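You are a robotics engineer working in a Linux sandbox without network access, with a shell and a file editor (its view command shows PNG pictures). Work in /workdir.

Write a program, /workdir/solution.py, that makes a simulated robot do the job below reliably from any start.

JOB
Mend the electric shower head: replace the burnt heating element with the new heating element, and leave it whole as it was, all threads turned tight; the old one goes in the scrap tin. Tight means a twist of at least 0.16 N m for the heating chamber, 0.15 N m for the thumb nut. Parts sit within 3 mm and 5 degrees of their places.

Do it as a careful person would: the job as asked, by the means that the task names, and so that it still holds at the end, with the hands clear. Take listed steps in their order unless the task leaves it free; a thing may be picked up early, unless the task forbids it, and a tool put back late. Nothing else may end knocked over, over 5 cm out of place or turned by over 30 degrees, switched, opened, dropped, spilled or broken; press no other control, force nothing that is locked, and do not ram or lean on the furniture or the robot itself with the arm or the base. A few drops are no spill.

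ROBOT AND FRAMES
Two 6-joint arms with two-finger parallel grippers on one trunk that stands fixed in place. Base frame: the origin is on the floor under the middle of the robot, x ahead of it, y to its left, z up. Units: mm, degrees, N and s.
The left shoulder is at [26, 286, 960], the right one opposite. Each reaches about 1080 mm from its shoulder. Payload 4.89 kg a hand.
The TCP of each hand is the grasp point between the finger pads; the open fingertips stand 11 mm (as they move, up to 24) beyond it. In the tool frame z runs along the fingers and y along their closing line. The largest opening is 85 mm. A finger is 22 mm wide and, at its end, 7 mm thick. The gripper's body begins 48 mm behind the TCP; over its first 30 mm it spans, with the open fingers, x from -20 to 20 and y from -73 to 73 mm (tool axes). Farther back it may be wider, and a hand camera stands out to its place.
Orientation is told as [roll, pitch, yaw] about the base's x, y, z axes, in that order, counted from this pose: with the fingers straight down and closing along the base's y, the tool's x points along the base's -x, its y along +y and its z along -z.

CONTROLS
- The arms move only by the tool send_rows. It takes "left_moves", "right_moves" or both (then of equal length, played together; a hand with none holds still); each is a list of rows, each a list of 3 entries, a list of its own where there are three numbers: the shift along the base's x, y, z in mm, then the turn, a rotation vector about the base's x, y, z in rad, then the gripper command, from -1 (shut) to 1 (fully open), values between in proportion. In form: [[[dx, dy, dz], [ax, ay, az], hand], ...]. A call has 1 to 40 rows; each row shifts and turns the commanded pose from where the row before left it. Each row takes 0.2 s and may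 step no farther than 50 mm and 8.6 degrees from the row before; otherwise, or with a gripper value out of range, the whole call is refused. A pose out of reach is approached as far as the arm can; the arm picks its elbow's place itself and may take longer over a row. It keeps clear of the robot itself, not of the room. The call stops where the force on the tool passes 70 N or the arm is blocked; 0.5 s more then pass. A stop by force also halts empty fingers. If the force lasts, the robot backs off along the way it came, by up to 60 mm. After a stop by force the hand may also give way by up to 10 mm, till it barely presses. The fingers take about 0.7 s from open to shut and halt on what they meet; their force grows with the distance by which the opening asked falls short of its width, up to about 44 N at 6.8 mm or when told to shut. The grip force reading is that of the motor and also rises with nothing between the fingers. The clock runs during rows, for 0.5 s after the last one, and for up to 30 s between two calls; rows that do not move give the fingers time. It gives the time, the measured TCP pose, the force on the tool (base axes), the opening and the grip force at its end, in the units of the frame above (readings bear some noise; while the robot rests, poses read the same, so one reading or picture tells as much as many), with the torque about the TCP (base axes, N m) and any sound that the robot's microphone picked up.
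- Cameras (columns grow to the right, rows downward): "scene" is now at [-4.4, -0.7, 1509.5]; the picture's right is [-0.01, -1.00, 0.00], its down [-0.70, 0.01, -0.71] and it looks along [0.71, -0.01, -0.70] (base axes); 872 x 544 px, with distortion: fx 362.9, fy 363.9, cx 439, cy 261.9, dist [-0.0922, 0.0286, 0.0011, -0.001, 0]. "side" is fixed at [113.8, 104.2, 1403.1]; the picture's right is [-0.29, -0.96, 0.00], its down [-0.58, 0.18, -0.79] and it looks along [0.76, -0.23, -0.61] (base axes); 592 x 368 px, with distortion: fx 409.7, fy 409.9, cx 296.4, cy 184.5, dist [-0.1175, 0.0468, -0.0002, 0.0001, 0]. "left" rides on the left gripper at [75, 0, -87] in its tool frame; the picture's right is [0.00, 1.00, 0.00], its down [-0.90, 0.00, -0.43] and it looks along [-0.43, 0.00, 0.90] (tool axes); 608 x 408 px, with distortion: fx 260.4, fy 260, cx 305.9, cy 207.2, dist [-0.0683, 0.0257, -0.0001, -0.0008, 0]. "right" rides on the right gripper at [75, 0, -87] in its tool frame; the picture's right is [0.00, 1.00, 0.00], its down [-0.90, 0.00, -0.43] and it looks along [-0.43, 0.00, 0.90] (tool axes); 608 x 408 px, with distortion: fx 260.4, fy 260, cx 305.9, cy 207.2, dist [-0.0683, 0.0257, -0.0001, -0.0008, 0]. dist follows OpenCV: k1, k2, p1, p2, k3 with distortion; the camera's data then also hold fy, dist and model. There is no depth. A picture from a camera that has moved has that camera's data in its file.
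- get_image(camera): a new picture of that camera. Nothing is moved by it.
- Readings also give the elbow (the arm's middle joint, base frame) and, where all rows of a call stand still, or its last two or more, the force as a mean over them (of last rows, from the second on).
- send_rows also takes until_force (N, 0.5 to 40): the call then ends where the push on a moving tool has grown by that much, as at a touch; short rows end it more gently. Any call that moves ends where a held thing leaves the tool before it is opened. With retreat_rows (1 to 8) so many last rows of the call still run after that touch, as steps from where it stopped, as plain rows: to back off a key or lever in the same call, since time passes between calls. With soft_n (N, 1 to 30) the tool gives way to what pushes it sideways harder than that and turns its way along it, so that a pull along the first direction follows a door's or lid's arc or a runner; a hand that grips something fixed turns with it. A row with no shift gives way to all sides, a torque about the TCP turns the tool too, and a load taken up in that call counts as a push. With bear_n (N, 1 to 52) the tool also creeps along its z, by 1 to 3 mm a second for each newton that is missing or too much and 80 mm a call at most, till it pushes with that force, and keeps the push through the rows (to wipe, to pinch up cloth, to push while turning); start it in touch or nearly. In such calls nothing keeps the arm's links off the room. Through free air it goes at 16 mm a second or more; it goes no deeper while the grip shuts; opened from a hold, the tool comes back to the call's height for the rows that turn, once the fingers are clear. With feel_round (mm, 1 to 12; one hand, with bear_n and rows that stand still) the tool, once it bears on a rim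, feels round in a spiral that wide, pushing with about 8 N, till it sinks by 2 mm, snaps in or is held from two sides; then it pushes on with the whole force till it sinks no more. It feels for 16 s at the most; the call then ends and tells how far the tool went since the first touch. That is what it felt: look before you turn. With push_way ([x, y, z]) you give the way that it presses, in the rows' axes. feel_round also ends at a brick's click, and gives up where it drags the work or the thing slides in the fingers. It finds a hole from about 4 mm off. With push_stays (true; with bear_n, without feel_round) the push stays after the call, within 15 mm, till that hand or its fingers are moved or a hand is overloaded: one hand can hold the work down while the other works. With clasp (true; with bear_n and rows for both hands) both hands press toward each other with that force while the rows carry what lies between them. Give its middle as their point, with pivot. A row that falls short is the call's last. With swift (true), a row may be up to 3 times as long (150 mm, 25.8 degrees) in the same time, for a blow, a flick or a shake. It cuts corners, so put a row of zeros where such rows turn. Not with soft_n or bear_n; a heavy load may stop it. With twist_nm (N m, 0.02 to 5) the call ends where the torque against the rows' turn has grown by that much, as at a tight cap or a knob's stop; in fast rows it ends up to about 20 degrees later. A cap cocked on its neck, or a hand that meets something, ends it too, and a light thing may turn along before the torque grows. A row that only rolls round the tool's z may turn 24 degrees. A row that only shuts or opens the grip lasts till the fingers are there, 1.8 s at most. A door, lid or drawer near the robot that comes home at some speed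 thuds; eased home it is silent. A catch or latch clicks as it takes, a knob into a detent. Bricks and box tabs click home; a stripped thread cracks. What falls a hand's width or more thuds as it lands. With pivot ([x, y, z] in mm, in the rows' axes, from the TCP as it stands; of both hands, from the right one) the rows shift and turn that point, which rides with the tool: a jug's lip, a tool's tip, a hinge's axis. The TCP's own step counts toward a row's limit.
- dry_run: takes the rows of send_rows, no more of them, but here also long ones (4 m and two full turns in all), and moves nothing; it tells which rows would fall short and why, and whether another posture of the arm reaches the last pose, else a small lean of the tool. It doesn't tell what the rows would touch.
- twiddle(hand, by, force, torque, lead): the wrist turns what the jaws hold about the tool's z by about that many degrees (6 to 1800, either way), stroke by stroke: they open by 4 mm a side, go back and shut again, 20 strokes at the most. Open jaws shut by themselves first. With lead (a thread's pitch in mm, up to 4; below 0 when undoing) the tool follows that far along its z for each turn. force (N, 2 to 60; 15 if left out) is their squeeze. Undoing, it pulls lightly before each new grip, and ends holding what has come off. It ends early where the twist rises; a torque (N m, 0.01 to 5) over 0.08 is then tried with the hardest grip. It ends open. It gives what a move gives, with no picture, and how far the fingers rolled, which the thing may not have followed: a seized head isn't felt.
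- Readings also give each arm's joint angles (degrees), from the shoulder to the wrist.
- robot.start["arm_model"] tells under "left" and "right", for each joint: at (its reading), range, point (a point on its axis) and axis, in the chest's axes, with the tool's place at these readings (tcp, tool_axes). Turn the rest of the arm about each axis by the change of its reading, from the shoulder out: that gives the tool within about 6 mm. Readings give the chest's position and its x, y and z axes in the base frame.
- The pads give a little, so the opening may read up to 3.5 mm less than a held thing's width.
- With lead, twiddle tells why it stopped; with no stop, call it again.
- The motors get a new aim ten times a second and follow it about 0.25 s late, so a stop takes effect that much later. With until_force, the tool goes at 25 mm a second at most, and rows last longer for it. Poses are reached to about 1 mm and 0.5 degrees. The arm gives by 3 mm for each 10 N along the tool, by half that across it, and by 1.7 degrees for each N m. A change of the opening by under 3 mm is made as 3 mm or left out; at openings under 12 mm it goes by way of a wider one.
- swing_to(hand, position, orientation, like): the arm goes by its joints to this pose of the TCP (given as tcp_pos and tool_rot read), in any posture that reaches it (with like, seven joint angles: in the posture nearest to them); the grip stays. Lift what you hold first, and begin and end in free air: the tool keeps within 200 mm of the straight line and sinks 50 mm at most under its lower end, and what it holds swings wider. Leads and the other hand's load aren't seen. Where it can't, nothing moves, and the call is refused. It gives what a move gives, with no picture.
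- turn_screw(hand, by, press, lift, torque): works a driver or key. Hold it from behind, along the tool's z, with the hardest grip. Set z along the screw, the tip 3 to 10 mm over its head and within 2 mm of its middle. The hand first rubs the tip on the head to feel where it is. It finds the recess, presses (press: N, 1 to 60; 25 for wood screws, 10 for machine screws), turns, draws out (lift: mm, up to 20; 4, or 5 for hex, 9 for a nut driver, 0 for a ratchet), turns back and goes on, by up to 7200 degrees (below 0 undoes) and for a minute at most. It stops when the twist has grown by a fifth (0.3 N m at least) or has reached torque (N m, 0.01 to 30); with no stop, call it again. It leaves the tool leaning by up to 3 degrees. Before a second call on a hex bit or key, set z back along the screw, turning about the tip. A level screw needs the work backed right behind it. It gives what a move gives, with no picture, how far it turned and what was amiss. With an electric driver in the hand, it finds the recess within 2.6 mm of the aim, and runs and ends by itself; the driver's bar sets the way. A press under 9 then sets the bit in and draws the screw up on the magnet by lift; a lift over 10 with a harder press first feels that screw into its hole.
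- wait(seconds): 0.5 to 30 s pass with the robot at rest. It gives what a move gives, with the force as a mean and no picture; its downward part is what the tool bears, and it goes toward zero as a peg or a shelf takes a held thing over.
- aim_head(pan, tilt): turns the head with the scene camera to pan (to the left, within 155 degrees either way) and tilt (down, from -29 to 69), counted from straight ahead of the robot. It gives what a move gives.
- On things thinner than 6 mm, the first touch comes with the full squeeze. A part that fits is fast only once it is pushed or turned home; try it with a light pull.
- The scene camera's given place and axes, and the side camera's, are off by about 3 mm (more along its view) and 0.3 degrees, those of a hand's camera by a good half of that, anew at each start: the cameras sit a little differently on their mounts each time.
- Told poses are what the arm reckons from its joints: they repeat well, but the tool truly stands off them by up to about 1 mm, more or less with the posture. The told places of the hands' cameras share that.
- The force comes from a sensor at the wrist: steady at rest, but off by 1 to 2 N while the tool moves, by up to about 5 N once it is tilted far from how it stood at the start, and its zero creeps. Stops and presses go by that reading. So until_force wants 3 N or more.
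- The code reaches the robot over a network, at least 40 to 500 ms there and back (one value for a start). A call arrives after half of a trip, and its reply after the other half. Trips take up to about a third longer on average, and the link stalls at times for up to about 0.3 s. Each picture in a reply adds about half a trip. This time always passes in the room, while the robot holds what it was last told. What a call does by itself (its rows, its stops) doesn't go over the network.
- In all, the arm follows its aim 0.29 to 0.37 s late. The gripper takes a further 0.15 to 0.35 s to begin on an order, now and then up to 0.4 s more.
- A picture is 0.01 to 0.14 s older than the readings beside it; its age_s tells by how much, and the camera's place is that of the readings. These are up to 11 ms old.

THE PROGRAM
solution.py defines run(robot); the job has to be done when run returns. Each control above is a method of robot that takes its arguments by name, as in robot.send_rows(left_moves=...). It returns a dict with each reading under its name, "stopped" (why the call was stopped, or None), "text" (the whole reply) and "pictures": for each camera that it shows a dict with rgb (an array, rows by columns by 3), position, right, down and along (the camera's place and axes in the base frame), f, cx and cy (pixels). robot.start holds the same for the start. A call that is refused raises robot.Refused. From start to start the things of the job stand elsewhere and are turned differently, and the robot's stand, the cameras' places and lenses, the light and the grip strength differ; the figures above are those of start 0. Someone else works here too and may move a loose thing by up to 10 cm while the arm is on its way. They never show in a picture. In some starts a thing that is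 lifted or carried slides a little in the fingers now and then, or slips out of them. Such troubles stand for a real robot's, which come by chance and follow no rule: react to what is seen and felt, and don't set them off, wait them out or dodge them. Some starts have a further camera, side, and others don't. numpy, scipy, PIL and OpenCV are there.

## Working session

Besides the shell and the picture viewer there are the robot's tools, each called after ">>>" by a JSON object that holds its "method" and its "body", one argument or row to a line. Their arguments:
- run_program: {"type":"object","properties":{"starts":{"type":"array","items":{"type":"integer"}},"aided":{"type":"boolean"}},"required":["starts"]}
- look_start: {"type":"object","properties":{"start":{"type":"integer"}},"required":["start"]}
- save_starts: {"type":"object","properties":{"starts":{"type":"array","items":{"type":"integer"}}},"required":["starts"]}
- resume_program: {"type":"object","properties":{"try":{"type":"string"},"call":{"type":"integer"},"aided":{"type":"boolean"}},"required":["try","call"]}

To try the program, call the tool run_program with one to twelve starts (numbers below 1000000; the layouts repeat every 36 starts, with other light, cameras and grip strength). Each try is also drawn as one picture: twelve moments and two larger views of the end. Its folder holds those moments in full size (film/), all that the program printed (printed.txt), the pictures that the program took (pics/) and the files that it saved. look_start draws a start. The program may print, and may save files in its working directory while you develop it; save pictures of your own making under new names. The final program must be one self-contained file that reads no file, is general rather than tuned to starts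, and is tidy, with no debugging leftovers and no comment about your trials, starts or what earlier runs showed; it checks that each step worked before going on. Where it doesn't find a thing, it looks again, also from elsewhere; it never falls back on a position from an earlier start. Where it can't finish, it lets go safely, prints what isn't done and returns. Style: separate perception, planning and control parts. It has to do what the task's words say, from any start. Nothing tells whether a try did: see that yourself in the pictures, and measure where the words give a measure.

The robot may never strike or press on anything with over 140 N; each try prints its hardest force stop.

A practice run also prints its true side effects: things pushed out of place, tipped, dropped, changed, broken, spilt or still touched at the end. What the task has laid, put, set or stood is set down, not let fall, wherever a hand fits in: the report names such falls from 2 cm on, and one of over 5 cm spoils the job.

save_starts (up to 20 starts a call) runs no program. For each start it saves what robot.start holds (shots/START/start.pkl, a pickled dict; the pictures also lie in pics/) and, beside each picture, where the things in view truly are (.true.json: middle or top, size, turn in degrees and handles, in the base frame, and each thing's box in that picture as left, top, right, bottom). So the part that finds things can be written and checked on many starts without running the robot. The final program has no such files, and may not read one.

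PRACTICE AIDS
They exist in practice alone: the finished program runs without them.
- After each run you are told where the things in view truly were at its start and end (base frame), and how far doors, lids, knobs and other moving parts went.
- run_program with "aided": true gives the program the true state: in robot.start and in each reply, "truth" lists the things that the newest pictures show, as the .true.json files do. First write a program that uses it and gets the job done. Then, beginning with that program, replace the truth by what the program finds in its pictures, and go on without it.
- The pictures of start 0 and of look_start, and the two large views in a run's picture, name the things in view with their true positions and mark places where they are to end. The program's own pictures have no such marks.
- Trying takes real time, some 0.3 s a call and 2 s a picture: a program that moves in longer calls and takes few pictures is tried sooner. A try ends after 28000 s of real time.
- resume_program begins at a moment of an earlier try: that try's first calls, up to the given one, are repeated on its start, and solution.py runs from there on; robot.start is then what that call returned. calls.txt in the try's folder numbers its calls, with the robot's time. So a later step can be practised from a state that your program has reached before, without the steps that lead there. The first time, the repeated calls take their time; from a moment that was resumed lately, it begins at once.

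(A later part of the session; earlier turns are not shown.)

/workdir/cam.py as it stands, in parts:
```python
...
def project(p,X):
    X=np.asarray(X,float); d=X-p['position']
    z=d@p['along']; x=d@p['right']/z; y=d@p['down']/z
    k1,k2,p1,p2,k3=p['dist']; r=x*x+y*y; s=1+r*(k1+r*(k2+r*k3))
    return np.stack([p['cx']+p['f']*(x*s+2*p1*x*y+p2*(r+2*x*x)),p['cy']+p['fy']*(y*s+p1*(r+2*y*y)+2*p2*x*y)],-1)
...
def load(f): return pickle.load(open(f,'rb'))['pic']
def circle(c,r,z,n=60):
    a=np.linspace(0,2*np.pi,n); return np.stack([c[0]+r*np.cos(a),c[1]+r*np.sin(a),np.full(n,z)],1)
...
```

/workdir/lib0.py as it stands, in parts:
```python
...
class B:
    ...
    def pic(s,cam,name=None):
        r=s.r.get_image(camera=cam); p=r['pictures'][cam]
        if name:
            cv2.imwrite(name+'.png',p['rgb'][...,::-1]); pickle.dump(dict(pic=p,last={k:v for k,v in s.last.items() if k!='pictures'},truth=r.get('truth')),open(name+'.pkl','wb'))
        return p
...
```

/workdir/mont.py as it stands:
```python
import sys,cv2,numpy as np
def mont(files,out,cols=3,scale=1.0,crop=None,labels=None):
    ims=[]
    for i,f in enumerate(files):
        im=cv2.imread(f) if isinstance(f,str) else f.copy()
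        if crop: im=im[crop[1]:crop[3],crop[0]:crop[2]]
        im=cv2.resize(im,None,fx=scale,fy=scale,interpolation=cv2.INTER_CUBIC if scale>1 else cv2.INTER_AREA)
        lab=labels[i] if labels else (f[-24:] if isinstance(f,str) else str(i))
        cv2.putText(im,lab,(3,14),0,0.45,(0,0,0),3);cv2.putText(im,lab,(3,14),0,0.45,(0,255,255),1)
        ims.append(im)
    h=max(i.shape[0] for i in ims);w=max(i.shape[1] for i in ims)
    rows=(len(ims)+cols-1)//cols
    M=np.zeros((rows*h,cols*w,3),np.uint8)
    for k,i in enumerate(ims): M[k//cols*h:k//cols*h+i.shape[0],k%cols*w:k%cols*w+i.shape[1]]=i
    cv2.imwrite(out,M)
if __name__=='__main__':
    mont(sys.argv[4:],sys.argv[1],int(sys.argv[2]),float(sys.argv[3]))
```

```bash
mkdir -p /workdir/src; cd /workdir; cat > src/10_base.py <<'E'
"""Mend the electric shower head: swap its burnt heating element for the new one.

The left hand holds the shower head by its inlet pipe. The right hand unscrews the thumb nut, lays
the loose parts out on the table, unscrews the heating chamber, swaps the elements and builds the
head up again. Units are mm, degrees, N and N m, in the robot's base frame.

Parts of this file: geometry, the things of the job, perception, planning, control, the job.
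"""
from dataclasses import dataclass, field

import cv2
import numpy as np
from scipy import ndimage
from scipy.optimize import least_squares
from scipy.spatial.transform import Rotation

# ======================================================================================
# Geometry
# ======================================================================================

UP = np.array([0.0, 0.0, 1.0])
FINGERS_DOWN = np.diag([-1.0, 1.0, -1.0])
CAMERA_IN_TOOL = np.array([75.0, 0.0, -87.0])


def turn(axis, degrees):
    """Rotation matrix about an axis."""
    axis = np.asarray(axis, float)
    return Rotation.from_rotvec(axis / np.linalg.norm(axis) * np.radians(degrees)).as_matrix()


def tool_axes(yaw, pitch=0.0, roll=0.0):
    """The tool's x, y and z axes (as columns) for an orientation as the robot tells it."""
    return Rotation.from_euler("xyz", [roll, pitch, yaw], degrees=True).as_matrix() @ FINGERS_DOWN


def heading(degrees):
    """Level unit vector (x, y)."""
    return np.array([np.cos(np.radians(degrees)), np.sin(np.radians(degrees))])


def bearing(vector):
    return float(np.degrees(np.arctan2(vector[1], vector[0])))


def wrap(degrees, period=360.0):
    return (degrees + period / 2) % period - period / 2


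def at(xy, z):
    return np.array([xy[0], xy[1], z], float)


def distance(a, b):
    """Distance as seen from above."""
    return float(np.hypot(a[0] - b[0], a[1] - b[1]))


def finger_reach(opening):
    """How far the fingertips stand beyond the TCP: they swing forward as they shut."""
    return float(np.sqrt(57.0 ** 2 - (opening / 2 - 5.4) ** 2) - 32.3)


class Failure(Exception):
    """A step of the job that could not be done."""

E
cat > src/40_kin.py <<'E'

# ======================================================================================
# Planning
# ======================================================================================

class Kinematics:
    """Closed-form model of one arm, in its elbow-up posture, and the balls that fill its shape."""

    def __init__(self, start, hand):
        model = start["arm_model"][hand]
        points = np.array(model["point"], float)
        axes = np.array(model["axis"], float)
        self.side = 1.0 if hand == "right" else -1.0
        self.shoulder = points[0] + np.array(start["chest position"])
        across = axes[1]
        flat = points - np.outer(points @ across, across)
        tool_z = axes[6] * self.side
        self.upper = np.linalg.norm(flat[3] - flat[1])
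        self.fore = np.linalg.norm(flat[4] - flat[3])
        self.wrist = abs((points[6] - points[5]) @ axes[5])
        self.flange = (np.array(model["tcp"]) - points[5]) @ tool_z
        self.offset = (points[5] - points[0]) @ across
        self.limits = np.array(model["range"], float)[[0, 1, 3, 4, 5, 6]]

    def solve(self, positions, axes):
        """Joint angles (n by 6) and the arm's joints in space for n poses; NaN where out of reach."""
        positions, axes = np.reshape(positions, (-1, 3)), np.reshape(axes, (-1, 3, 3))
        tool_x, tool_z = axes[:, :, 0], axes[:, :, 2]
        centre = positions - self.flange * tool_z
        rel = centre - self.shoulder
        with np.errstate(invalid="ignore", divide="ignore"):
            swing = np.arctan2(rel[:, 1], rel[:, 0]) - np.arcsin(self.offset / np.hypot(rel[:, 0], rel[:, 1]))
            out = np.stack([np.cos(swing), np.sin(swing), 0 * swing], 1)
            across = np.cross(UP, out)
            link = np.cross(tool_z, across)
            link /= np.linalg.norm(link, axis=1, keepdims=True)
            knee = centre - self.wrist * link
            far, high = np.sum((knee - self.shoulder) * out, 1), knee[:, 2] - self.shoulder[2]
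            bend = np.arccos((far ** 2 + high ** 2 - self.upper ** 2 - self.fore ** 2) / (2 * self.upper * self.fore))
            lift = np.arctan2(far, high) - np.arctan2(self.fore * np.sin(bend), self.upper + self.fore * np.cos(bend))
            nod = lift + bend - np.arctan2(-link[:, 2], np.sum(link * out, 1))
            lean = np.arccos(self.side * np.sum(tool_z * across, 1))
        roll = self.side * np.arctan2(np.sum(np.cross(-link, tool_x) * tool_z, 1), -np.sum(link * tool_x, 1))
        angles = np.degrees(np.stack([self.side * swing, lift, bend, nod, lean, roll], 1))
        elbow = self.shoulder + self.upper * (np.sin(lift)[:, None] * out + np.cos(lift)[:, None] * UP)
        return angles, dict(across=across * self.side, elbow=elbow, knee=knee, link=link, centre=centre)

    def reaches(self, positions, axes, bend=18.0):
        """Whether each pose is reached with the elbow bent and every joint short of its end."""
        angles, _ = self.solve(positions, axes)
        with np.errstate(invalid="ignore"):
            inside = np.all((angles > self.limits[:, 0] + 4) & (angles < self.limits[:, 1] - 4), 1)
            return inside & (angles[:, 2] > bend) & (np.abs(angles[:, 4] - 90) < 68)

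    def balls(self, positions, axes, opening):
        """Centres (n by m by 3) and radii (m) of balls that cover the arm and its hand."""
        positions, axes = np.reshape(positions, (-1, 3)), np.reshape(axes, (-1, 3, 3))
        _, j = self.solve(positions, axes)
        tool_z, across = axes[:, :, 2], j["across"]
        links = [(self.shoulder + 138 * across, j["elbow"] + 138 * across, 62, 8),
                 (j["elbow"] + 150 * across, j["elbow"] - 20 * across, 62, 4),
                 (j["elbow"] + 7 * across, j["knee"] - 127 * across, 46, 10),
                 (j["knee"] - 145 * across, j["knee"], 46, 5),
                 (j["knee"] - 25 * j["link"], j["centre"], 46, 4),
                 (j["centre"] - 25 * tool_z, j["centre"] + 95 * tool_z, 46, 4)]
        centres = [a + (b - a) * t for a, b, _, n in links for t in np.linspace(0, 1, n)]
        radii = [r for _, _, r, n in links for _ in range(n)]
        hand = hand_balls(opening)
        in_space = positions[:, None] + np.einsum("nij,mj->nmi", axes, hand[:, :3])
        return np.concatenate([np.stack(centres, 1), in_space], 1), np.concatenate([radii, hand[:, 3]])


def hand_balls(opening):
    """Balls (x, y, z, radius in the tool's frame) that cover the gripper and its camera."""
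    half, tip = opening / 2, finger_reach(opening)
    balls = [(0, 0, -118, 42), (0, 0, -92, 40), (0, 0, -72, 28), (45, 0, -100, 22), (78, 0, -94, 26)]
    for side in (-1, 1):
        balls += [(x, side * (half + 4), tip - z, 7) for x in (-6, 6) for z in (6, 18, 30)]
        balls += [(x, side * (half + 12), tip - 48, 14) for x in (-7, 7)]
        balls += [(0, side * (half * 0.5 + 36), -42, 17), (0, side * (half * 0.25 + 44), -68, 19)]
    return np.array(balls, float)

E
cat > t_kin.py <<'E'
exec(open('src/10_base.py').read()+open('src/40_kin.py').read())
import pickle, cam
st=pickle.load(open('shots/1/start.pkl','rb'))
K={h:Kinematics(st,h) for h in('left','right')}
print(vars(K['left']),vars(K['right']))
for h,p,r,j in [('left',[579.3, -98.4, 773.0],[-0.1, -49.9, 8.2],[46.3, 54.1, 0.0, 95.4, 184.1, 128.5, 42.0]),('left',[618.8, 152.0, 819.4],[0.1, -39.3, -90.0],[-2.0, 31.2, 0.0, 112.1, 141.8, 50.8, -92.5]),('right',[647.0, -121.3, 882.1],[0.0, -39.2, 60.1],[3.5, 26.7, 0.0, 115.9, 166.8, 58.1, -49.5]),('left',[945.1, 112.6, 998.1],[0.1, -33.9, 48.6],[18.6, 73.4, 0.0, 3.0, 90.9, 121.0, 63.1])]:
    print(K[h].solve(p,tool_axes(*r[::-1]))[0].round(1),j)
def draw(pic,l,box,sc):
    im=cv2.resize(pic['rgb'][...,::-1],None,fx=sc,fy=sc,interpolation=cv2.INTER_CUBIC)
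    for h in K:
        c,r=K[h].balls(l[h+'_tcp_pos'],tool_axes(*l[h+'_tool_rot'][::-1]),l[h+'_gripper_width'])
        for ci,ri in zip(c[0],r):
            d=(ci-pic['position'])@pic['along']
            if d<150: continue
            uv=(cam.project(pic,ci)+.5)*sc
            cv2.circle(im,(int(uv[0]),int(uv[1])),int(ri/d*pic['f']*sc),(0,255,0),1)
    return im[box[1]*sc:box[3]*sc,box[0]*sc:box[2]*sc]
d=pickle.load(open('runs/005_start1/sc_0.pkl','rb'))
a=draw(d['pic'],d['last'],(330,80,640,470),3)
st0=pickle.load(open('shots/0/start.pkl','rb'))
b=draw(st0['pictures']['side'],st0,(20,0,330,230),3)
d=pickle.load(open('runs/008_start1/new_side.pkl','rb'))
c=draw(d['pic'],d['last'],(140,50,450,368),3)
from mont import mont
mont([a,np.vstack([b,c[:480]])],'v/a.png',2)
E
python3 t_kin.py
```

```text
{'side': -1.0, 'shoulder': array([ 60. , 420.1, 960. ]), 'upper': np.float64(425.0457420742092), 'fore': np.float64(391.9239323943533), 'wrist': np.float64(99.98482), 'flange': np.float64(242.0), 'offset': np.float64(-134.04917), 'limits': array([[-170.,  170.],
       [ -95.,  112.],
       [   2.,  164.],
       [ -66.,  273.],
       [-170.,  170.],
       [-175.,  175.]])} {'side': 1.0, 'shoulder': array([  60. , -419.9,  960. ]), 'upper': np.float64(425.0138749295301), 'fore': np.float64(392.06000783554873), 'wrist': np.float64(99.96984000000002), 'flange': np.float64(242.03802), 'offset': np.float64(133.99264), 'limits': array([[-170.,  170.],
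       [ -95.,  112.],
       [   2.,  164.],
       [ -66.,  273.],
       [-170.,  170.],
       [-175.,  175.]])}
[[ 46.2  54.1  95.4 184.2 128.4  42. ]] [46.3, 54.1, 0.0, 95.4, 184.1, 128.5, 42.0]
[[ -2.   31.2 112.1 141.8  50.7 -92.5]] [-2.0, 31.2, 0.0, 112.1, 141.8, 50.8, -92.5]
[[  3.6  26.6 115.9 166.8  58.2 -49.5]] [3.5, 26.7, 0.0, 115.9, 166.8, 58.1, -49.5]
[[ 18.6  73.4   2.9  90.8 121.   63.2]] [18.6, 73.4, 0.0, 3.0, 90.9, 121.0, 63.1]
```

View /workdir/v/a.png

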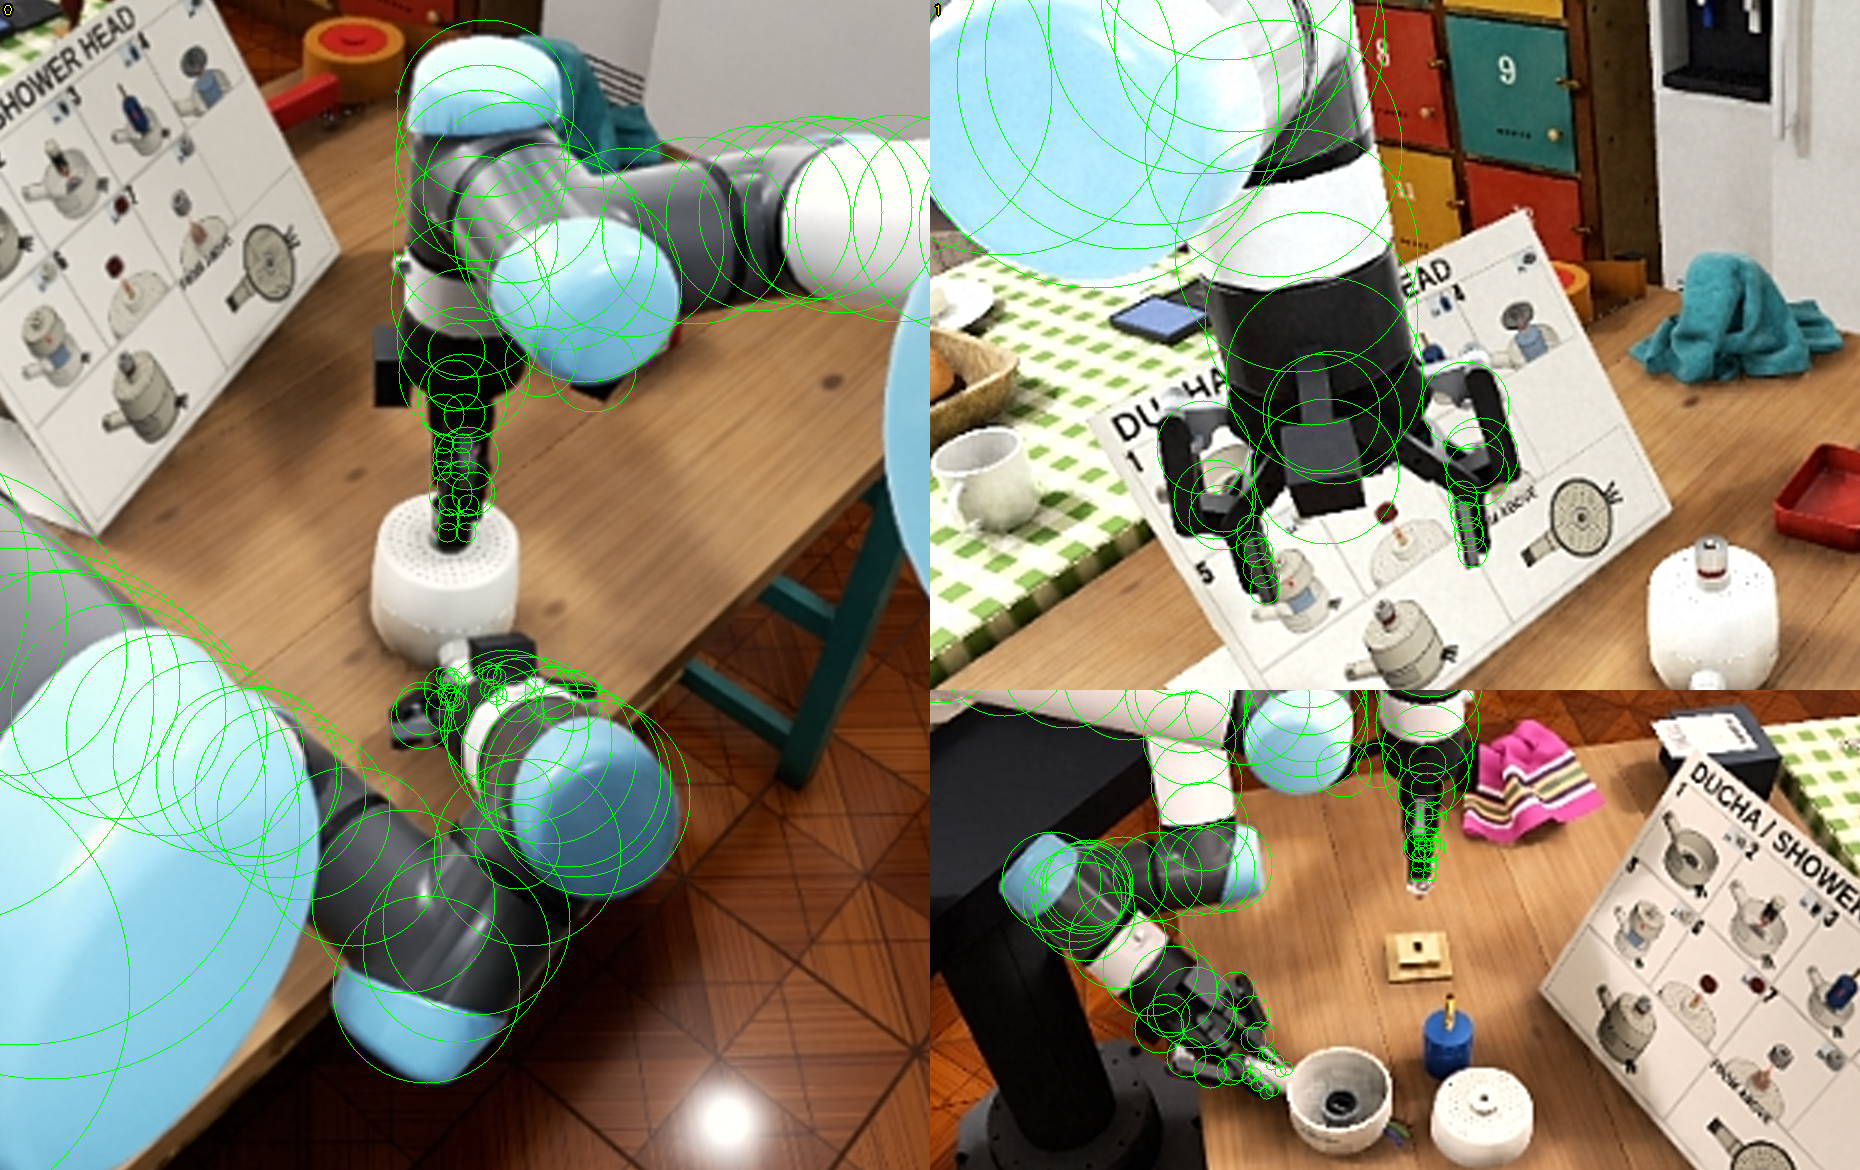

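```bash
cd /workdir; sed -i 's/(45, 0, -100, 22), (78, 0, -94, 26)\]/(52, 0, -112, 20), (78, 0, -96, 24),\n             (-42, -10, -118, 20), (-42, 10, -118, 20), (-42, -10, -98, 20), (-42, 10, -98, 20)]/' src/40_kin.py; cat > t_or.py <<'E'
import pickle,cam,numpy as np,cv2
from mont import mont
ims=[]
for s in (2,3,14,23,34,20):
    st=pickle.load(open(f'shots/{s}/start.pkl','rb'))
    for c in ('scene','left','right'):
        p=st['pictures'][c]
        xs=np.arange(1250,250,-2.5); ys=np.arange(650,-950,-2.5)
        X=np.zeros((len(xs),len(ys),3)); X[...,0]=xs[:,None];X[...,1]=ys;X[...,2]=740
        uv=cam.project(p,X).astype(np.float32); d=X-p['position']; z=d@p['along']
        uv[(z<0.45*np.linalg.norm(d,axis=2))]=-5
        ims.append(cv2.remap(p['rgb'][...,::-1].copy(),uv[...,0],uv[...,1],cv2.INTER_LINEAR))
mont(ims,'v/a.png',3,0.75)
E
python3 t_or.py
```

```text
(no output)
```

View /workdir/v/a.png

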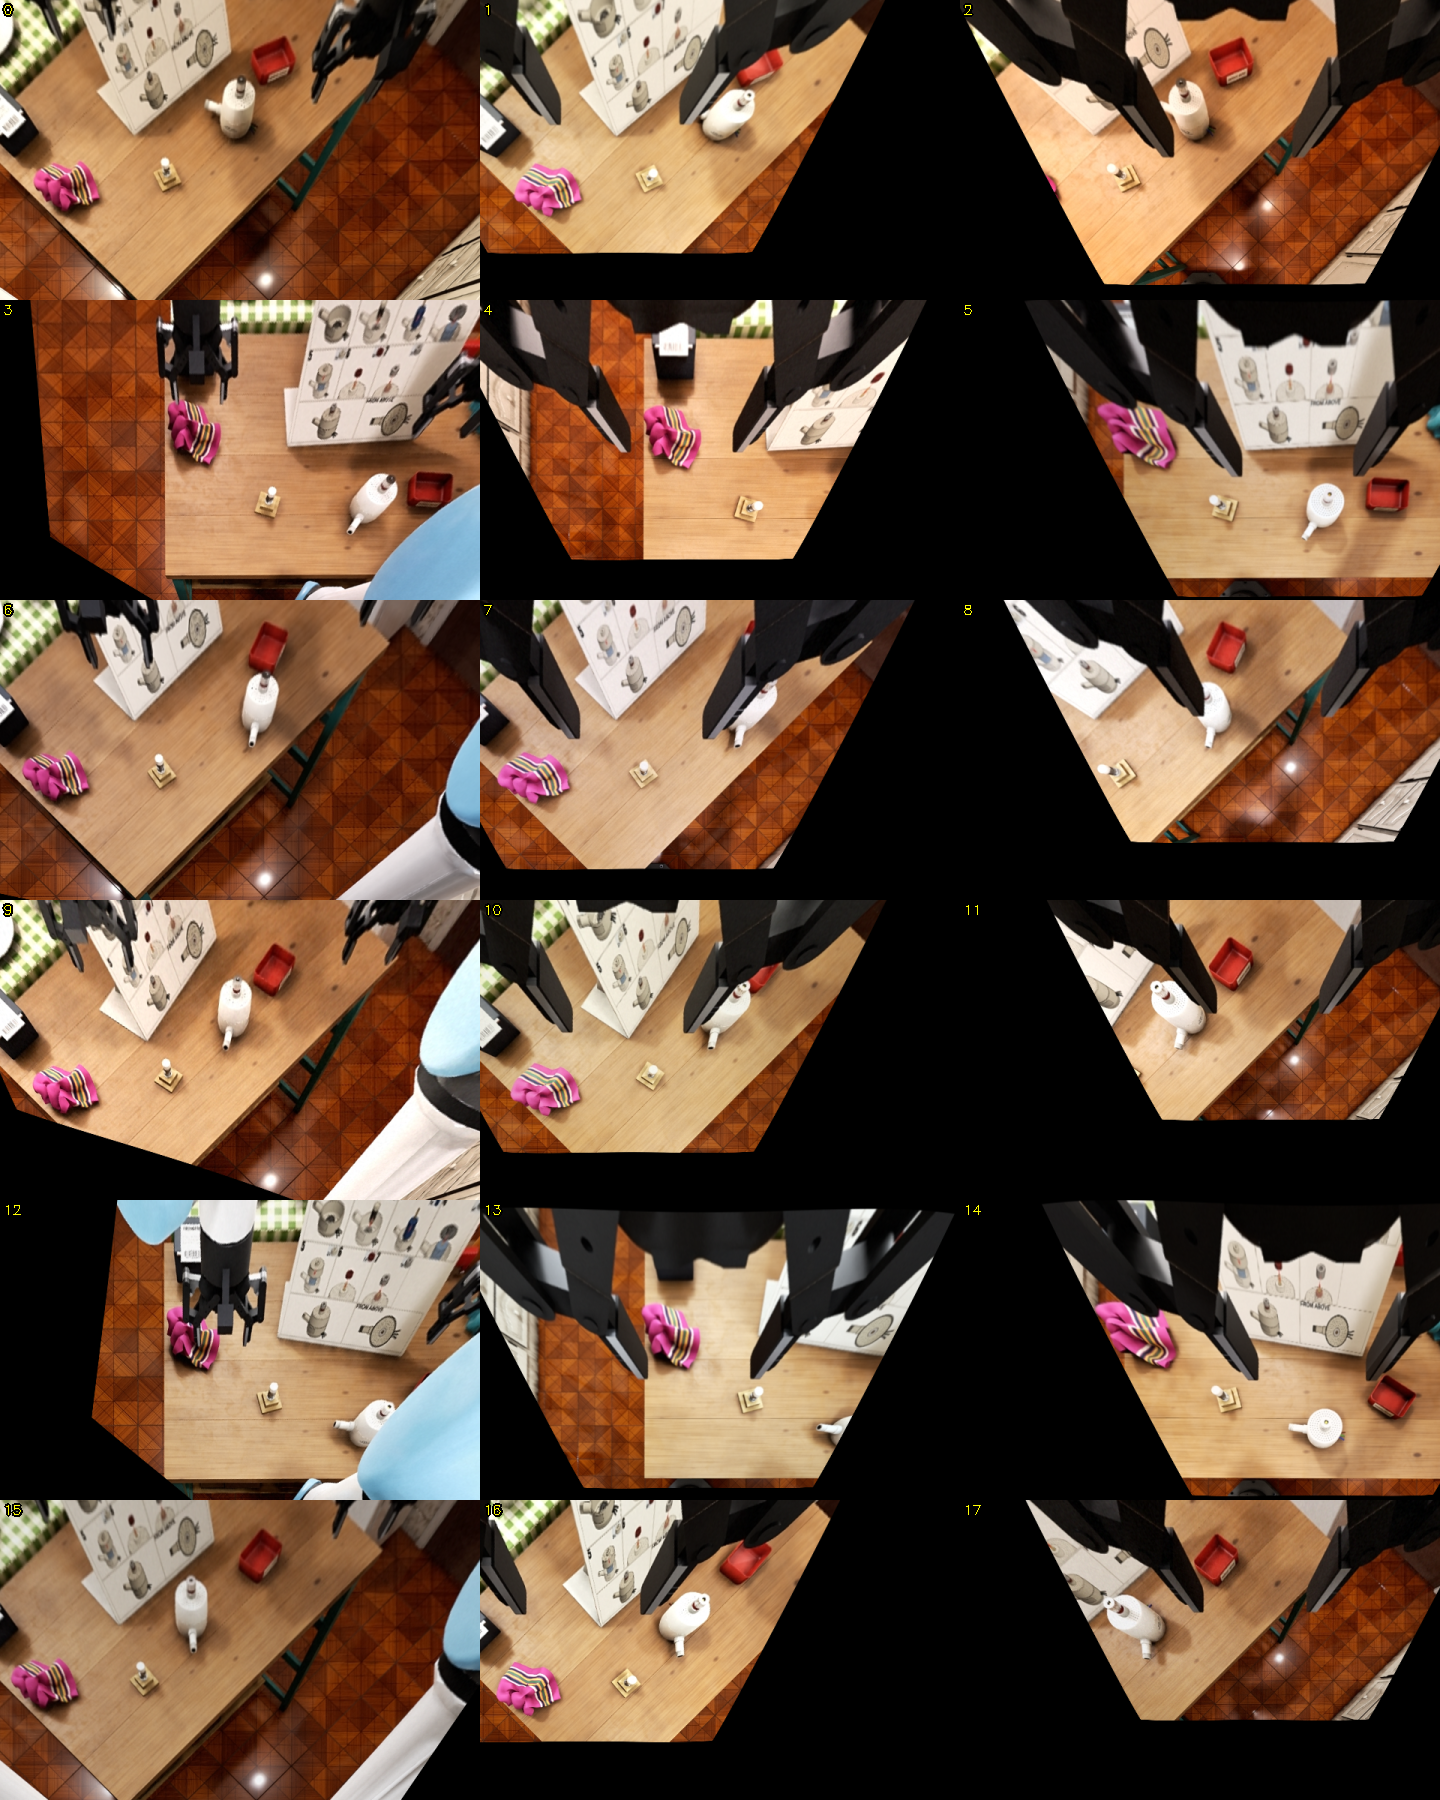

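```bash
cd /workdir; cat > ds.py <<'E'
import pickle,json,glob,numpy as np
def start(s):
    st=pickle.load(open(f'shots/{s}/start.pkl','rb')); T={}
    for f in glob.glob(f'shots/{s}/pics/*.true.json'):
        for t in json.load(open(f))['things']:
            T.setdefault(t['name'],{}).update(t)
    for t in T.values(): t['xy']=np.array(t.get('centre',t.get('top'))[:2])
    return st,T
E
cat > t_col.py <<'E'
import cam,cv2,ds,numpy as np
out={}
for s in range(36):
    st,T=ds.start(s)
    for c,p in st['pictures'].items():
        hsv=cv2.cvtColor(cv2.GaussianBlur(p['rgb'],(0,0),.7).astype(np.float32)/255,cv2.COLOR_RGB2HSV); hsv[...,0]=(hsv[...,0]+90)%360-90
        def smp(n,X):
            uv=np.round(cam.project(p,X)).astype(int).reshape(-1,2)
            ok=(uv>=0).all(1)&(uv[:,0]<hsv.shape[1])&(uv[:,1]<hsv.shape[0])
            if ok.all():
                v=np.median(hsv[uv[:,1],uv[:,0]],0)
                if v[2]>.2: out.setdefault(n,[]).append(v)
        b=T['spares block']['xy']; f=T['spray face']['xy']; t=T['scrap tin']['xy']
        smp('wood',cam.circle(b,90,740)); smp('wood2',cam.circle(f,130,740)); smp('block',cam.circle(b,29,750)); smp('face',cam.circle(f,35,826)); smp('tin',cam.circle(t,25,750)); smp('eltop',cam.circle(b,4,802))
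        d=p['position'][:2]-f; d/=np.linalg.norm(d); smp('side',np.array([[*(f+d*50),z] for z in(770,780,790,800,810)]))
        smp('floor',cam.circle((450,-350) if s not in(3,16,27,34) else (500,300),40,740))
for n,v in out.items():
    v=np.array(v); print(n,len(v)); print(np.percentile(v,[2,10,50,90,98],axis=0).T.round(2))
E
python3 t_col.py
```

```text
wood 125
[[28.33 29.84 33.25 36.1  41.72]
 [ 0.29  0.34  0.43  0.5   0.53]
 [ 0.67  0.73  0.84  0.92  1.  ]]
wood2 139
[[26.54 28.01 31.24 34.67 36.97]
 [ 0.32  0.35  0.45  0.55  0.61]
 [ 0.54  0.65  0.79  0.88  0.98]]
block 133
[[33.63 34.83 38.27 42.09 46.72]
 [ 0.27  0.33  0.39  0.46  0.51]
 [ 0.64  0.7   0.81  0.91  0.98]]
face 131
[[0.000e+00 0.000e+00 3.500e+01 7.800e+01 2.088e+02]
 [0.000e+00 0.000e+00 3.000e-02 1.100e-01 2.400e-01]
 [2.300e-01 4.900e-01 9.700e-01 1.000e+00 1.000e+00]]
tin 116
[[2.2  3.74 5.09 6.32 8.55]
 [0.4  0.59 0.77 0.83 0.85]
 [0.45 0.53 0.7  0.85 0.89]]
eltop 130
[[-4.200e+00  0.000e+00  3.950e+01  1.800e+02  2.228e+02]
 [ 0.000e+00  0.000e+00  2.000e-02  5.000e-02  1.300e-01]
 [ 8.700e-01  9.400e-01  1.000e+00  1.000e+00  1.000e+00]]
side 134
[[1.903e+01 2.812e+01 3.455e+01 4.154e+01 4.781e+01]
 [2.000e-02 7.000e-02 1.400e-01 2.400e-01 3.100e-01]
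 [3.300e-01 6.400e-01 8.100e-01 9.300e-01 1.000e+00]]
floor 74
[[ 16.97  17.91  19.6   22.42 123.72]
 [  0.26   0.56   0.75   0.88   0.93]
 [  0.22   0.3    0.44   0.57   0.66]]
```

```bash
cd /workdir; cat > src/20_things.py <<'E'

# ======================================================================================
# The things of the job
# ======================================================================================

TABLE_Z = 740.0
PIPE_HEIGHT, PIPE_RADIUS, PIPE_START, PIPE_END = 28.0, 10.5, 64.0, 106.0
BODY_RADIUS, BODY_HEIGHT = 50.0, 50.0
STUD_RADIUS, STUD_TOP = 4.0, 116.0
SOCKET_TOP = 22.0
BLOCK_SIDE, BLOCK_BASE, BLOCK_STEP, BLOCK_TOP, ELEMENT_IN_BLOCK = 70.0, 8.0, 42.0, 20.0, 9.0
TIN_LENGTH, TIN_WIDTH, TIN_RIM, TIN_FLOOR = 120.0, 90.0, 32.0, 3.5


@dataclass(frozen=True)
class Part:
    """A round part of the shower head. Heights are counted from its own foot."""
    name: str
    steps: tuple            # its outline, as (radius, from height, to height) of stacked cylinders
    seat: float             # height of its foot over the table when it is fitted
    width: float            # diameter where the fingers take it
    tips: float             # height of the fingertips when they hold it
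    squeeze: float = 0.0    # opening asked of the fingers while they hold it
    pitch: float = 0.0      # of its thread
    thread: float = 0.0     # how far it rises before it leaves its thread
    least_twist: float = 0.0
    twist: float = 0.0      # what it is tightened to

    @property
    def radius(self):
        return max(step[0] for step in self.steps)

    @property
    def height(self):
        return max(step[2] for step in self.steps)

    @property
    def hang(self):
        """How far its foot is beyond the TCP when it is held."""
        return self.tips + finger_reach(self.width)


NUT = Part("thumb nut", ((12.8, 0, 14),), seat=106, width=25.3, tips=1.8,
           pitch=1.25, thread=8.0, least_twist=0.15, twist=0.24)
SEAL = Part("seal ring", ((11.4, 0, 8),), seat=98, width=22.9, tips=1.6, squeeze=18.0)
FACE = Part("spray face", ((50, 0, 18), (47.5, 18, 36), (14.3, 36, 48)), seat=50, width=28.7, tips=38.0)
SIEVE = Part("sieve disc", ((32, 0, 3), (10.8, 3, 14)), seat=70, width=21.5, tips=5.0)
CHAMBER = Part("heating chamber", ((24, 0, 58), (STUD_RADIUS, 58, 104)), seat=12, width=47.5, tips=46.0,
               pitch=3.0, thread=6.0, least_twist=0.16, twist=0.29)
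OLD = Part("burnt heating element", ((7, 0, 9), (12.4, 9, 53)), seat=13, width=24.8, tips=40.0)
NEW = Part("new heating element", OLD.steps, seat=13, width=24.8, tips=40.0)

E
cat > src/30_see.py <<'E'

# ======================================================================================
# Perception
# ======================================================================================

def ramp(values, low, high):
    """0 at low and 1 at high, whichever of them is the larger."""
    return np.clip((values - low) / (high - low), 0.0, 1.0)


def ring(radius, z, count=24):
    angles = np.linspace(0, 2 * np.pi, count, endpoint=False)
    return np.stack([radius * np.cos(angles), radius * np.sin(angles), np.full(count, float(z))], 1)


class View:
    """One picture with its camera, its colours and the pixels that the robot itself hides."""

    def __init__(self, picture, arms, hand=None):
        """arms maps each hand to (TCP, tool axes, opening, ball centres, ball radii)."""
        self.rgb = np.asarray(picture["rgb"], np.float32) / 255
        self.focal = np.array([picture["f"], picture.get("fy", picture["f"])])
        self.middle = np.array([picture["cx"], picture["cy"]])
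        self.dist = np.array(picture.get("dist", np.zeros(5)), float)
        self.told_position = np.array(picture["position"], float)
        self.told_axes = np.array([picture["right"], picture["down"], picture["along"]], float).T
        self.position, self.axes = self.told_position, self.told_axes
        self.arms, self.hand = arms, hand
        self.tcp, self.tool = arms[hand][:2] if hand else (None, None)
        self._maps = {}

    def correct(self, mount):
        """Apply the error of the camera's mount: a shift and a rotation vector in the tool's axes."""
        self.position = self.told_position + self.tool @ mount[:3]
        self.axes = Rotation.from_rotvec(self.tool @ mount[3:]).as_matrix() @ self.told_axes
        return self

    def project(self, points):
        """Pixels of points; those far outside the field of view come out far outside the picture."""
        local = (np.asarray(points, float) - self.position) @ self.axes
        depth = np.maximum(local[..., 2], 1e-3)
        x, y = local[..., 0] / depth, local[..., 1] / depth
        r2 = np.minimum(x * x + y * y, 3.0)
        k1, k2, p1, p2, k3 = self.dist
        gain = 1 + r2 * (k1 + r2 * (k2 + r2 * k3))
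        x, y = np.clip(x, -9, 9), np.clip(y, -9, 9)
        bent = np.stack([x * gain + 2 * p1 * x * y + p2 * (r2 + 2 * x * x),
                         y * gain + p1 * (r2 + 2 * y * y) + 2 * p2 * x * y], -1)
        return bent * self.focal + self.middle

    def rays(self, pixels):
        matrix = np.array([[self.focal[0], 0, self.middle[0]], [0, self.focal[1], self.middle[1]], [0, 0, 1]])
        flat = cv2.undistortPointsIter(np.asarray(pixels, float).reshape(-1, 1, 2), matrix, self.dist,
                                       None, None, (3, 30, 1e-7)).reshape(-1, 2)
        return np.column_stack([flat, np.ones(len(flat))]) @ self.axes.T

    def on_level(self, pixels, z):
        """Where the rays of these pixels meet the level z."""
        rays = self.rays(pixels)
        return self.position + rays * ((z - self.position[2]) / rays[:, 2:])

    @staticmethod
    def read(image, pixels):
        """Values of an image between its pixels; zero outside it."""
        shape = pixels.shape[:-1]
        flat = pixels.reshape(-1, 2).astype(np.float32)
        flat = np.concatenate([flat, np.zeros((-len(flat) % 1024, 2), np.float32)]).reshape(-1, 1024, 2)
        values = cv2.remap(image, flat, None, cv2.INTER_LINEAR, borderMode=cv2.BORDER_CONSTANT)
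        return values.reshape((-1,) + image.shape[2:])[:int(np.prod(shape))].reshape(shape + image.shape[2:])

    def map(self, name):
        """An image that tells for each pixel how far it is 'clear' of the robot, or of some colour."""
        if name not in self._maps:
            self._maps.update({"clear": self._clear()} if name == "clear" else self._colours())
        return self._maps[name]

    def _colours(self):
        hue, sat, val = cv2.split(cv2.cvtColor(cv2.GaussianBlur(self.rgb, (0, 0), 0.7), cv2.COLOR_RGB2HSV))
        hue = wrap(hue - 90) + 90

        def hues(low, high, soft):
            return ramp(hue, low - soft, low) * ramp(hue, high + soft, high)

        maps = dict(
            wood=hues(24.5, 46, 3) * ramp(sat, 0.18, 0.27) * ramp(sat, 0.74, 0.64) * ramp(val, 0.15, 0.28),
            floor=hues(13, 22, 3) * ramp(sat, 0.55, 0.68),
            white=ramp(sat, 0.30, 0.16) * ramp(val, 0.35, 0.6),
            red=hues(-12, 10, 5) * ramp(sat, 0.30, 0.48) * ramp(val, 0.06, 0.14),
            blue=hues(195, 235, 10) * ramp(sat, 0.25, 0.42) * ramp(val, 0.08, 0.16),
            grey=ramp(sat, 0.30, 0.18), hue=hue, value=val)
        return {name: image.astype(np.float32) for name, image in maps.items()}

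    def _clear(self):
        clear = np.ones(self.rgb.shape[:2], np.uint8)
        for hand, (tcp, tool, opening, centres, radii) in self.arms.items():
            if hand == self.hand:
                solids = [tcp + corners @ tool.T for corners in gripper_boxes(opening)]
            else:
                solids = [self._outline(centre, radius + 6) for centre, radius in zip(centres, radii)]
            for points in solids:
                points = points[(points - self.position) @ self.axes[:, 2] > 5]
                if len(points) > 2:
                    cv2.fillConvexPoly(clear, cv2.convexHull(np.round(self.project(points)).astype(np.int32)), 0)
        return cv2.erode(clear, np.ones((3, 3)), borderValue=0).astype(np.float32)

    def _outline(self, centre, radius):
        sight = centre - self.position
        across = np.linalg.svd(sight[None])[2][1:]
        return centre + ring(radius * 1.08, 0, 12)[:, :2] @ across


def gripper_boxes(opening):
    """Corners (tool frame) of convex pieces that cover the gripper as its own camera sees it."""
    half, tip = opening / 2, finger_reach(opening)

    def prism(depth, outline):
        return np.array([(x, y, z) for x in (-depth, depth) for y, z in outline], float)

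    pieces = [prism(22, [(y, z) for y in (-40, 40) for z in (-46, -70)])]
    for side in (1, -1):
        pad = prism(11.5, [(y, z) for y in (half - 0.5, half + 8) for z in (tip + 0.5, tip - 38)])
        heel = prism(14, [(half + 6, tip - 12), (half + 15, tip - 18), (half + 30, tip - 55), (half, tip - 38),
                          (half, tip - 55)])
        links = prism(20, [(half - 1, tip - 40), (half + 30, tip - 38), (75, -60), (6, -60)])
        pieces += [piece * (1, side, 1) for piece in (pad, heel, links)]
    return pieces


def mean_colour(view, colour, points):
    """For each row of points, the mean of a colour over those that are seen, and the share seen."""
    pixels = view.project(points)
    seen = view.read(view.map("clear"), pixels)
    total = seen.sum(-1)
    return (view.read(view.map(colour), pixels) * seen).sum(-1) / np.maximum(total, 1e-3), total / seen.shape[-1]


def likely_places(views, pattern, places, count=4):
    """The places where a pattern of colours fits best, as (score, xy), the best first.

    A pattern is a list of (colour, points about the thing's foot, least share that is expected, weight).
    """
    total, weight = np.zeros(len(places)), np.full(len(places), 0.3)
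    feet = np.column_stack([places, np.full(len(places), TABLE_Z)])
    for view in views:
        rows = np.flatnonzero(view.read(view.map("clear"), view.project(feet + pattern[0][1].mean(0))) > 0.5)
        if len(rows):
            score, seen = np.ones(len(rows)), np.ones(len(rows))
            for colour, points, low, high in pattern:
                share, visible = mean_colour(view, colour, feet[rows, None] + points)
                score *= ramp(share, low, high)
                seen = np.minimum(seen, ramp(visible, 0.3, 0.9))
            total[rows] += score * seen
            weight[rows] += seen
    score, found = total / weight, []
    while len(found) < count and score.max() > 0.12:
        best = places[np.argmax(score)]
        gap = np.linalg.norm(places - best, axis=1)
        top = score * (gap < 25) * (score > 0.85 * score.max())
        found.append((float(score.max()), top @ places / top.sum()))
        score[gap < 60] = 0
    return found


def grid(centre, half_x, half_y, step):
    x, y = np.meshgrid(np.arange(-half_x, half_x + 1e-6, step), np.arange(-half_y, half_y + 1e-6, step), indexing="ij")
    return np.stack([x + centre[0], y + centre[1]], -1)


def join(*groups):
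    return np.concatenate(groups)


HEAD_PATTERN = [("white", join(ring(40, 86, 10), ring(22, 86, 4), ring(44, 60, 8), ring(36, 25, 8)), 0.55, 1.0),
                ("wood", ring(88, 0, 20), 0.3, 0.8)]
SPARE_PATTERN = [("white", join(ring(6, 62, 6), ring(0, 62, 1)), 0.3, 1.0),
                 ("wood", ring(27, 62, 12), 0.4, 0.9), ("wood", ring(52, 0, 12), 0.5, 0.9),
                 ("grey", join(*[ring(6, z, 3) for z in (30, 38, 46, 54)]), 0.2, 0.8)]
TIN_PATTERN = [("red", join(ring(36, 30, 12), ring(30, 5, 8), ring(12, 15, 4)), 0.4, 1.0),
               ("wood", ring(92, 10, 20), 0.3, 0.85)]


class TableMap:
    """Where the table is bare, and where something tall stands on it."""
    STEP = 5.0
    CELLS = grid((725, -175), 525, 975, STEP)

    def __init__(self):
        self.wood = np.zeros(self.CELLS.shape[:2])
        self.floor = np.zeros(self.CELLS.shape[:2])
        self.top = self.room = None
        self.clutter = np.zeros((0, 4))

    def add(self, view):
        pixels = view.project(np.dstack([self.CELLS, np.full(self.wood.shape, TABLE_Z)]))
        seen = view.read(view.map("clear"), pixels)
        self.wood += view.read(view.map("wood"), pixels) * seen
        self.floor += view.read(view.map("floor"), pixels) * seen

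    def outline(self):
        """Find the table's top: the hull of the largest stretch of wood."""
        bare = ndimage.uniform_filter(((self.wood > 0.6) & (self.wood > self.floor)).astype(float), 3) > 0.5
        labels, count = ndimage.label(ndimage.binary_opening(bare, iterations=3))
        if not count:
            raise Failure("the table is not in sight")
        self.bare = labels == 1 + np.argmax(np.bincount(labels.ravel())[1:])
        top = np.zeros(self.bare.shape, np.uint8)
        cv2.fillConvexPoly(top, cv2.convexHull(np.argwhere(self.bare)[:, ::-1].astype(np.int32)), 1)
        self.top = top > 0

    def sort_out(self, known):
        """Note as clutter (x, y, radius, top) what covers the table, but for known (xy, radius) things."""
        covered = self.top & ~self.bare
        for xy, radius in known:
            covered &= np.linalg.norm(self.CELLS - xy, axis=2) > radius
        covered = ndimage.binary_opening(covered, iterations=2)
        self.room = ndimage.distance_transform_edt(self.top & ~covered) * self.STEP
        labels, count = ndimage.label(covered)
        area = np.bincount(labels.ravel()) * self.STEP ** 2
        cells = np.argwhere(covered[::3, ::3]) * 3
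        heights = np.where(area[labels[cells[:, 0], cells[:, 1]]] > 200.0 ** 2, 270.0, 90.0)
        self.clutter = np.column_stack([self.CELLS[cells[:, 0], cells[:, 1]], np.full(len(cells), 12.0), TABLE_Z + heights])

    def room_at(self, places):
        """Distance from each place to the table's edge or to clutter."""
        index = (np.reshape(places, (-1, 2)) - self.CELLS[0, 0]) / self.STEP
        return ndimage.map_coordinates(self.room, index.T, order=1)

    def places(self, step=1):
        return self.CELLS[::step, ::step][self.top[::step, ::step]]

E
cat > t_sv.py <<'E'
import sys,time,ds,glob
exec(''.join(open(f).read() for f in sorted(glob.glob('src/[1-4]*.py'))))
from mont import mont
def views(st):
    arms={}
    for h in('left','right'):
        p=np.array(st[h+'_tcp_pos']);R=tool_axes(*st[h+'_tool_rot'][::-1]);w=st[h+'_gripper_width']
        c,r=Kinematics(st,h).balls(p,R,w); arms[h]=(p,R,w,c[0],r)
    return [View(st['pictures'][c],arms,c if c in arms else None) for c in('scene','left','right')]
if __name__=='__main__':
  ims=[]
  for s in map(int,sys.argv[1:]):
    st,T=ds.start(s); t0=time.time(); V=views(st); M=TableMap()
    for v in V: M.add(v)
    M.outline(); line=''; known=[]
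    for n,pat,r in(('spray face',HEAD_PATTERN,115),('spares block',SPARE_PATTERN,55),('scrap tin',TIN_PATTERN,85)):
        f=likely_places(V,pat,M.places())
        line+=' | '+n[:6]+' '+' '.join('%.2f:%.0f'%(a,distance(b,T[n]['xy'])) for a,b in f)
        known.append((T[n]['xy'],r))
    M.sort_out(known)
    print(s,'%.1fs'%(time.time()-t0),line)
    im=np.dstack([M.bare*90+M.top*60,np.clip(M.room,0,255),M.top*0]).astype(np.uint8)
    for x,y,r,t in M.clutter: im[int((x-200)/5),int((y+1150)/5),2]=255 if t>900 else 130
    ims.append(im[::-1,::-1])
  mont(ims[:20],'v/a.png',4,1.0,labels=sys.argv[1:])
  mont([(v.rgb[...,::-1]*255*(.5+.5*v.map('clear')[...,None])+60*(1-v.map('clear')[...,None])*[0,1,0]).astype(np.uint8) for v in V],'v/b.png',3,.7)
E
python3 t_sv.py $(seq 0 35)
```

```text
0 0.8s  | spray  0.69:8 0.57:300 0.38:191 0.33:699 | spares 0.86:1 0.27:192 0.18:342 0.18:261 | scrap  0.73:3 0.35:54
1 0.6s  | spray  0.80:2 0.64:298 0.46:656 0.41:365 | spares 0.87:6 0.24:232 0.18:229 | scrap  0.81:2 0.45:54
2 0.6s  | spray  0.58:330 0.46:717 0.24:344 0.20:8 | spares 0.58:4 0.12:330 | scrap  0.46:12 0.15:48
3 0.6s  | spray  0.69:3 0.55:358 0.37:319 0.24:224 | spares 0.70:4 0.45:282 | scrap  0.42:11 0.20:40
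4 0.7s  | spray  0.74:3 0.52:335 0.47:579 0.42:536 | spares 0.88:4 0.26:244 | scrap  0.84:13 0.45:41
5 0.5s  | spray  0.67:2 0.55:355 0.42:279 0.40:564 | spares 0.74:3 0.15:157 0.15:293 | scrap  0.83:20 0.56:43
6 0.6s  | spray  0.74:7 0.59:272 0.47:645 0.39:606 | spares 0.84:3 0.25:197 | scrap  0.75:11 0.27:72 0.25:50
7 0.7s  | spray  0.72:8 0.66:297 0.47:537 0.41:730 | spares 0.68:3 0.18:215 | scrap  0.75:13 0.24:69 0.19:58
8 0.8s  | spray  0.83:2 0.74:649 0.73:358 0.56:705 | spares 0.80:2 0.18:146 | scrap  0.87:5 0.40:56 0.27:65
9 0.6s  | spray  0.77:6 0.52:337 0.48:257 0.39:564 | spares 0.57:1 0.17:146 0.14:328 | scrap  0.68:5 0.34:52 0.19:60 0.17:53
10 0.5s  | spray  0.75:4 0.70:277 0.43:636 0.40:616 | spares 0.65:6 0.30:296 0.19:148 | scrap  0.77:4 0.43:60 0.34:64
11 0.6s  | spray  0.73:6 0.73:323 0.44:253 0.37:353 | spares 0.64:0 0.25:187 0.17:325 0.13:310 | scrap  0.73:19 0.31:46 0.20:82
12 0.5s  | spray  0.52:9 0.51:366 0.29:757 0.29:257 | spares 0.81:6 0.18:235 0.15:337 | scrap  0.63:24 0.16:66
13 0.6s  | spray  0.63:322 0.61:6 0.27:569 0.27:402 | spares 0.78:3 0.21:203 0.17:329 0.13:329 | scrap  0.51:11 0.26:44
14 0.6s  | spray  0.76:12 0.59:409 0.47:490 0.42:309 | spares 0.87:1 0.25:319 | scrap  0.75:10 0.36:45
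15 0.7s  | spray  0.72:5 0.59:264 0.51:668 0.29:647 | spares 0.81:3 0.23:119 0.12:201 | scrap  0.78:20 0.43:41 0.14:85
16 0.6s  | spray  0.57:235 0.54:4 0.33:570 0.31:585 | spares 0.73:2 0.12:175 0.12:266 | scrap  0.57:10 0.33:47 0.18:68
17 0.6s  | spray  0.66:5 0.63:272 0.45:182 0.31:200 | spares 0.82:1 0.27:246 0.21:236 0.17:242 | scrap  0.71:12 0.24:44
18 0.6s  | spray  0.75:0 0.71:374 0.44:585 0.43:289 | spares 0.75:3 | scrap  0.77:3 0.47:59 0.39:63
19 0.6s  | spray  0.65:10 0.60:280 0.38:553 0.35:680 | spares 0.75:3 0.22:191 | scrap  0.57:7 0.28:52
20 0.6s  | spray  0.69:2 0.68:243 0.40:637 0.38:591 | spares 0.80:7 0.17:183 | scrap  0.80:10 0.44:47 0.24:75
21 0.6s  | spray  0.76:13 0.62:502 0.50:368 0.47:455 | spares 0.75:2 0.25:811 0.17:316 | scrap  0.72:12 0.19:55 0.15:67
22 0.6s  | spray  0.80:9 0.47:465 0.44:484 0.40:872 | spares 0.87:1 0.22:267 | scrap  0.81:12 0.23:66 0.20:60
23 0.6s  | spray  0.65:303 0.57:15 0.43:720 0.36:513 | spares 0.66:8 0.19:197 0.14:296 0.13:400 | scrap  0.78:9 0.31:68 0.22:53
24 0.6s  | spray  0.75:395 0.71:7 0.62:564 0.49:332 | spares 0.43:4 0.16:238 | scrap  0.77:22 0.39:40
25 0.6s  | spray  0.59:5 0.54:239 0.42:535 0.33:293 | spares 0.42:5 0.22:222 0.20:251 | scrap  0.68:16 0.16:80 0.13:51
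26 0.6s  | spray  0.74:275 0.67:5 0.44:174 0.35:680 | spares 0.77:1 0.16:167 | scrap  0.83:7 0.36:50 0.30:73
27 0.7s  | spray  0.65:2 0.63:381 0.33:290 0.23:448 | spares 0.58:2 0.38:253 | scrap  0.55:8 0.14:64 0.12:56
28 0.7s  | spray  0.61:3 0.57:372 0.38:523 0.30:235 | spares 0.60:4 0.39:274 0.27:292 0.15:366 | scrap  0.70:12 0.20:43
29 0.6s  | spray  0.75:0 0.65:256 0.51:640 0.42:618 | spares 0.87:6 0.14:124 | scrap  0.86:6 0.48:53 0.20:69
30 0.6s  | spray  0.68:303 0.64:2 0.42:562 0.38:187 | spares 0.86:2 0.19:198 | scrap  0.73:11 0.42:51 0.26:68
31 0.6s  | spray  0.69:10 0.52:323 0.38:328 0.37:522 | spares 0.72:2 0.24:168 | scrap  0.64:12 0.35:51 0.21:70
32 0.6s  | spray  0.76:2 0.69:322 0.37:235 0.34:677 | spares 0.62:1 0.28:217 | scrap  0.71:10 0.24:51 0.19:74
33 0.6s  | spray  0.73:4 0.48:277 0.48:509 0.45:293 | spares 0.87:4 0.26:236 0.21:329 0.15:335 | scrap  0.77:18 0.34:67 0.20:56
34 0.5s  | spray  0.74:4 0.73:405 0.45:310 0.40:439 | spares 0.79:1 0.34:243 | scrap  0.77:13 0.42:41 0.13:49
35 0.6s  | spray  0.65:385 0.64:9 0.61:600 0.45:539 | spares 0.68:3 0.16:196 0.12:295 | scrap  0.76:5 0.33:65 0.28:57
```

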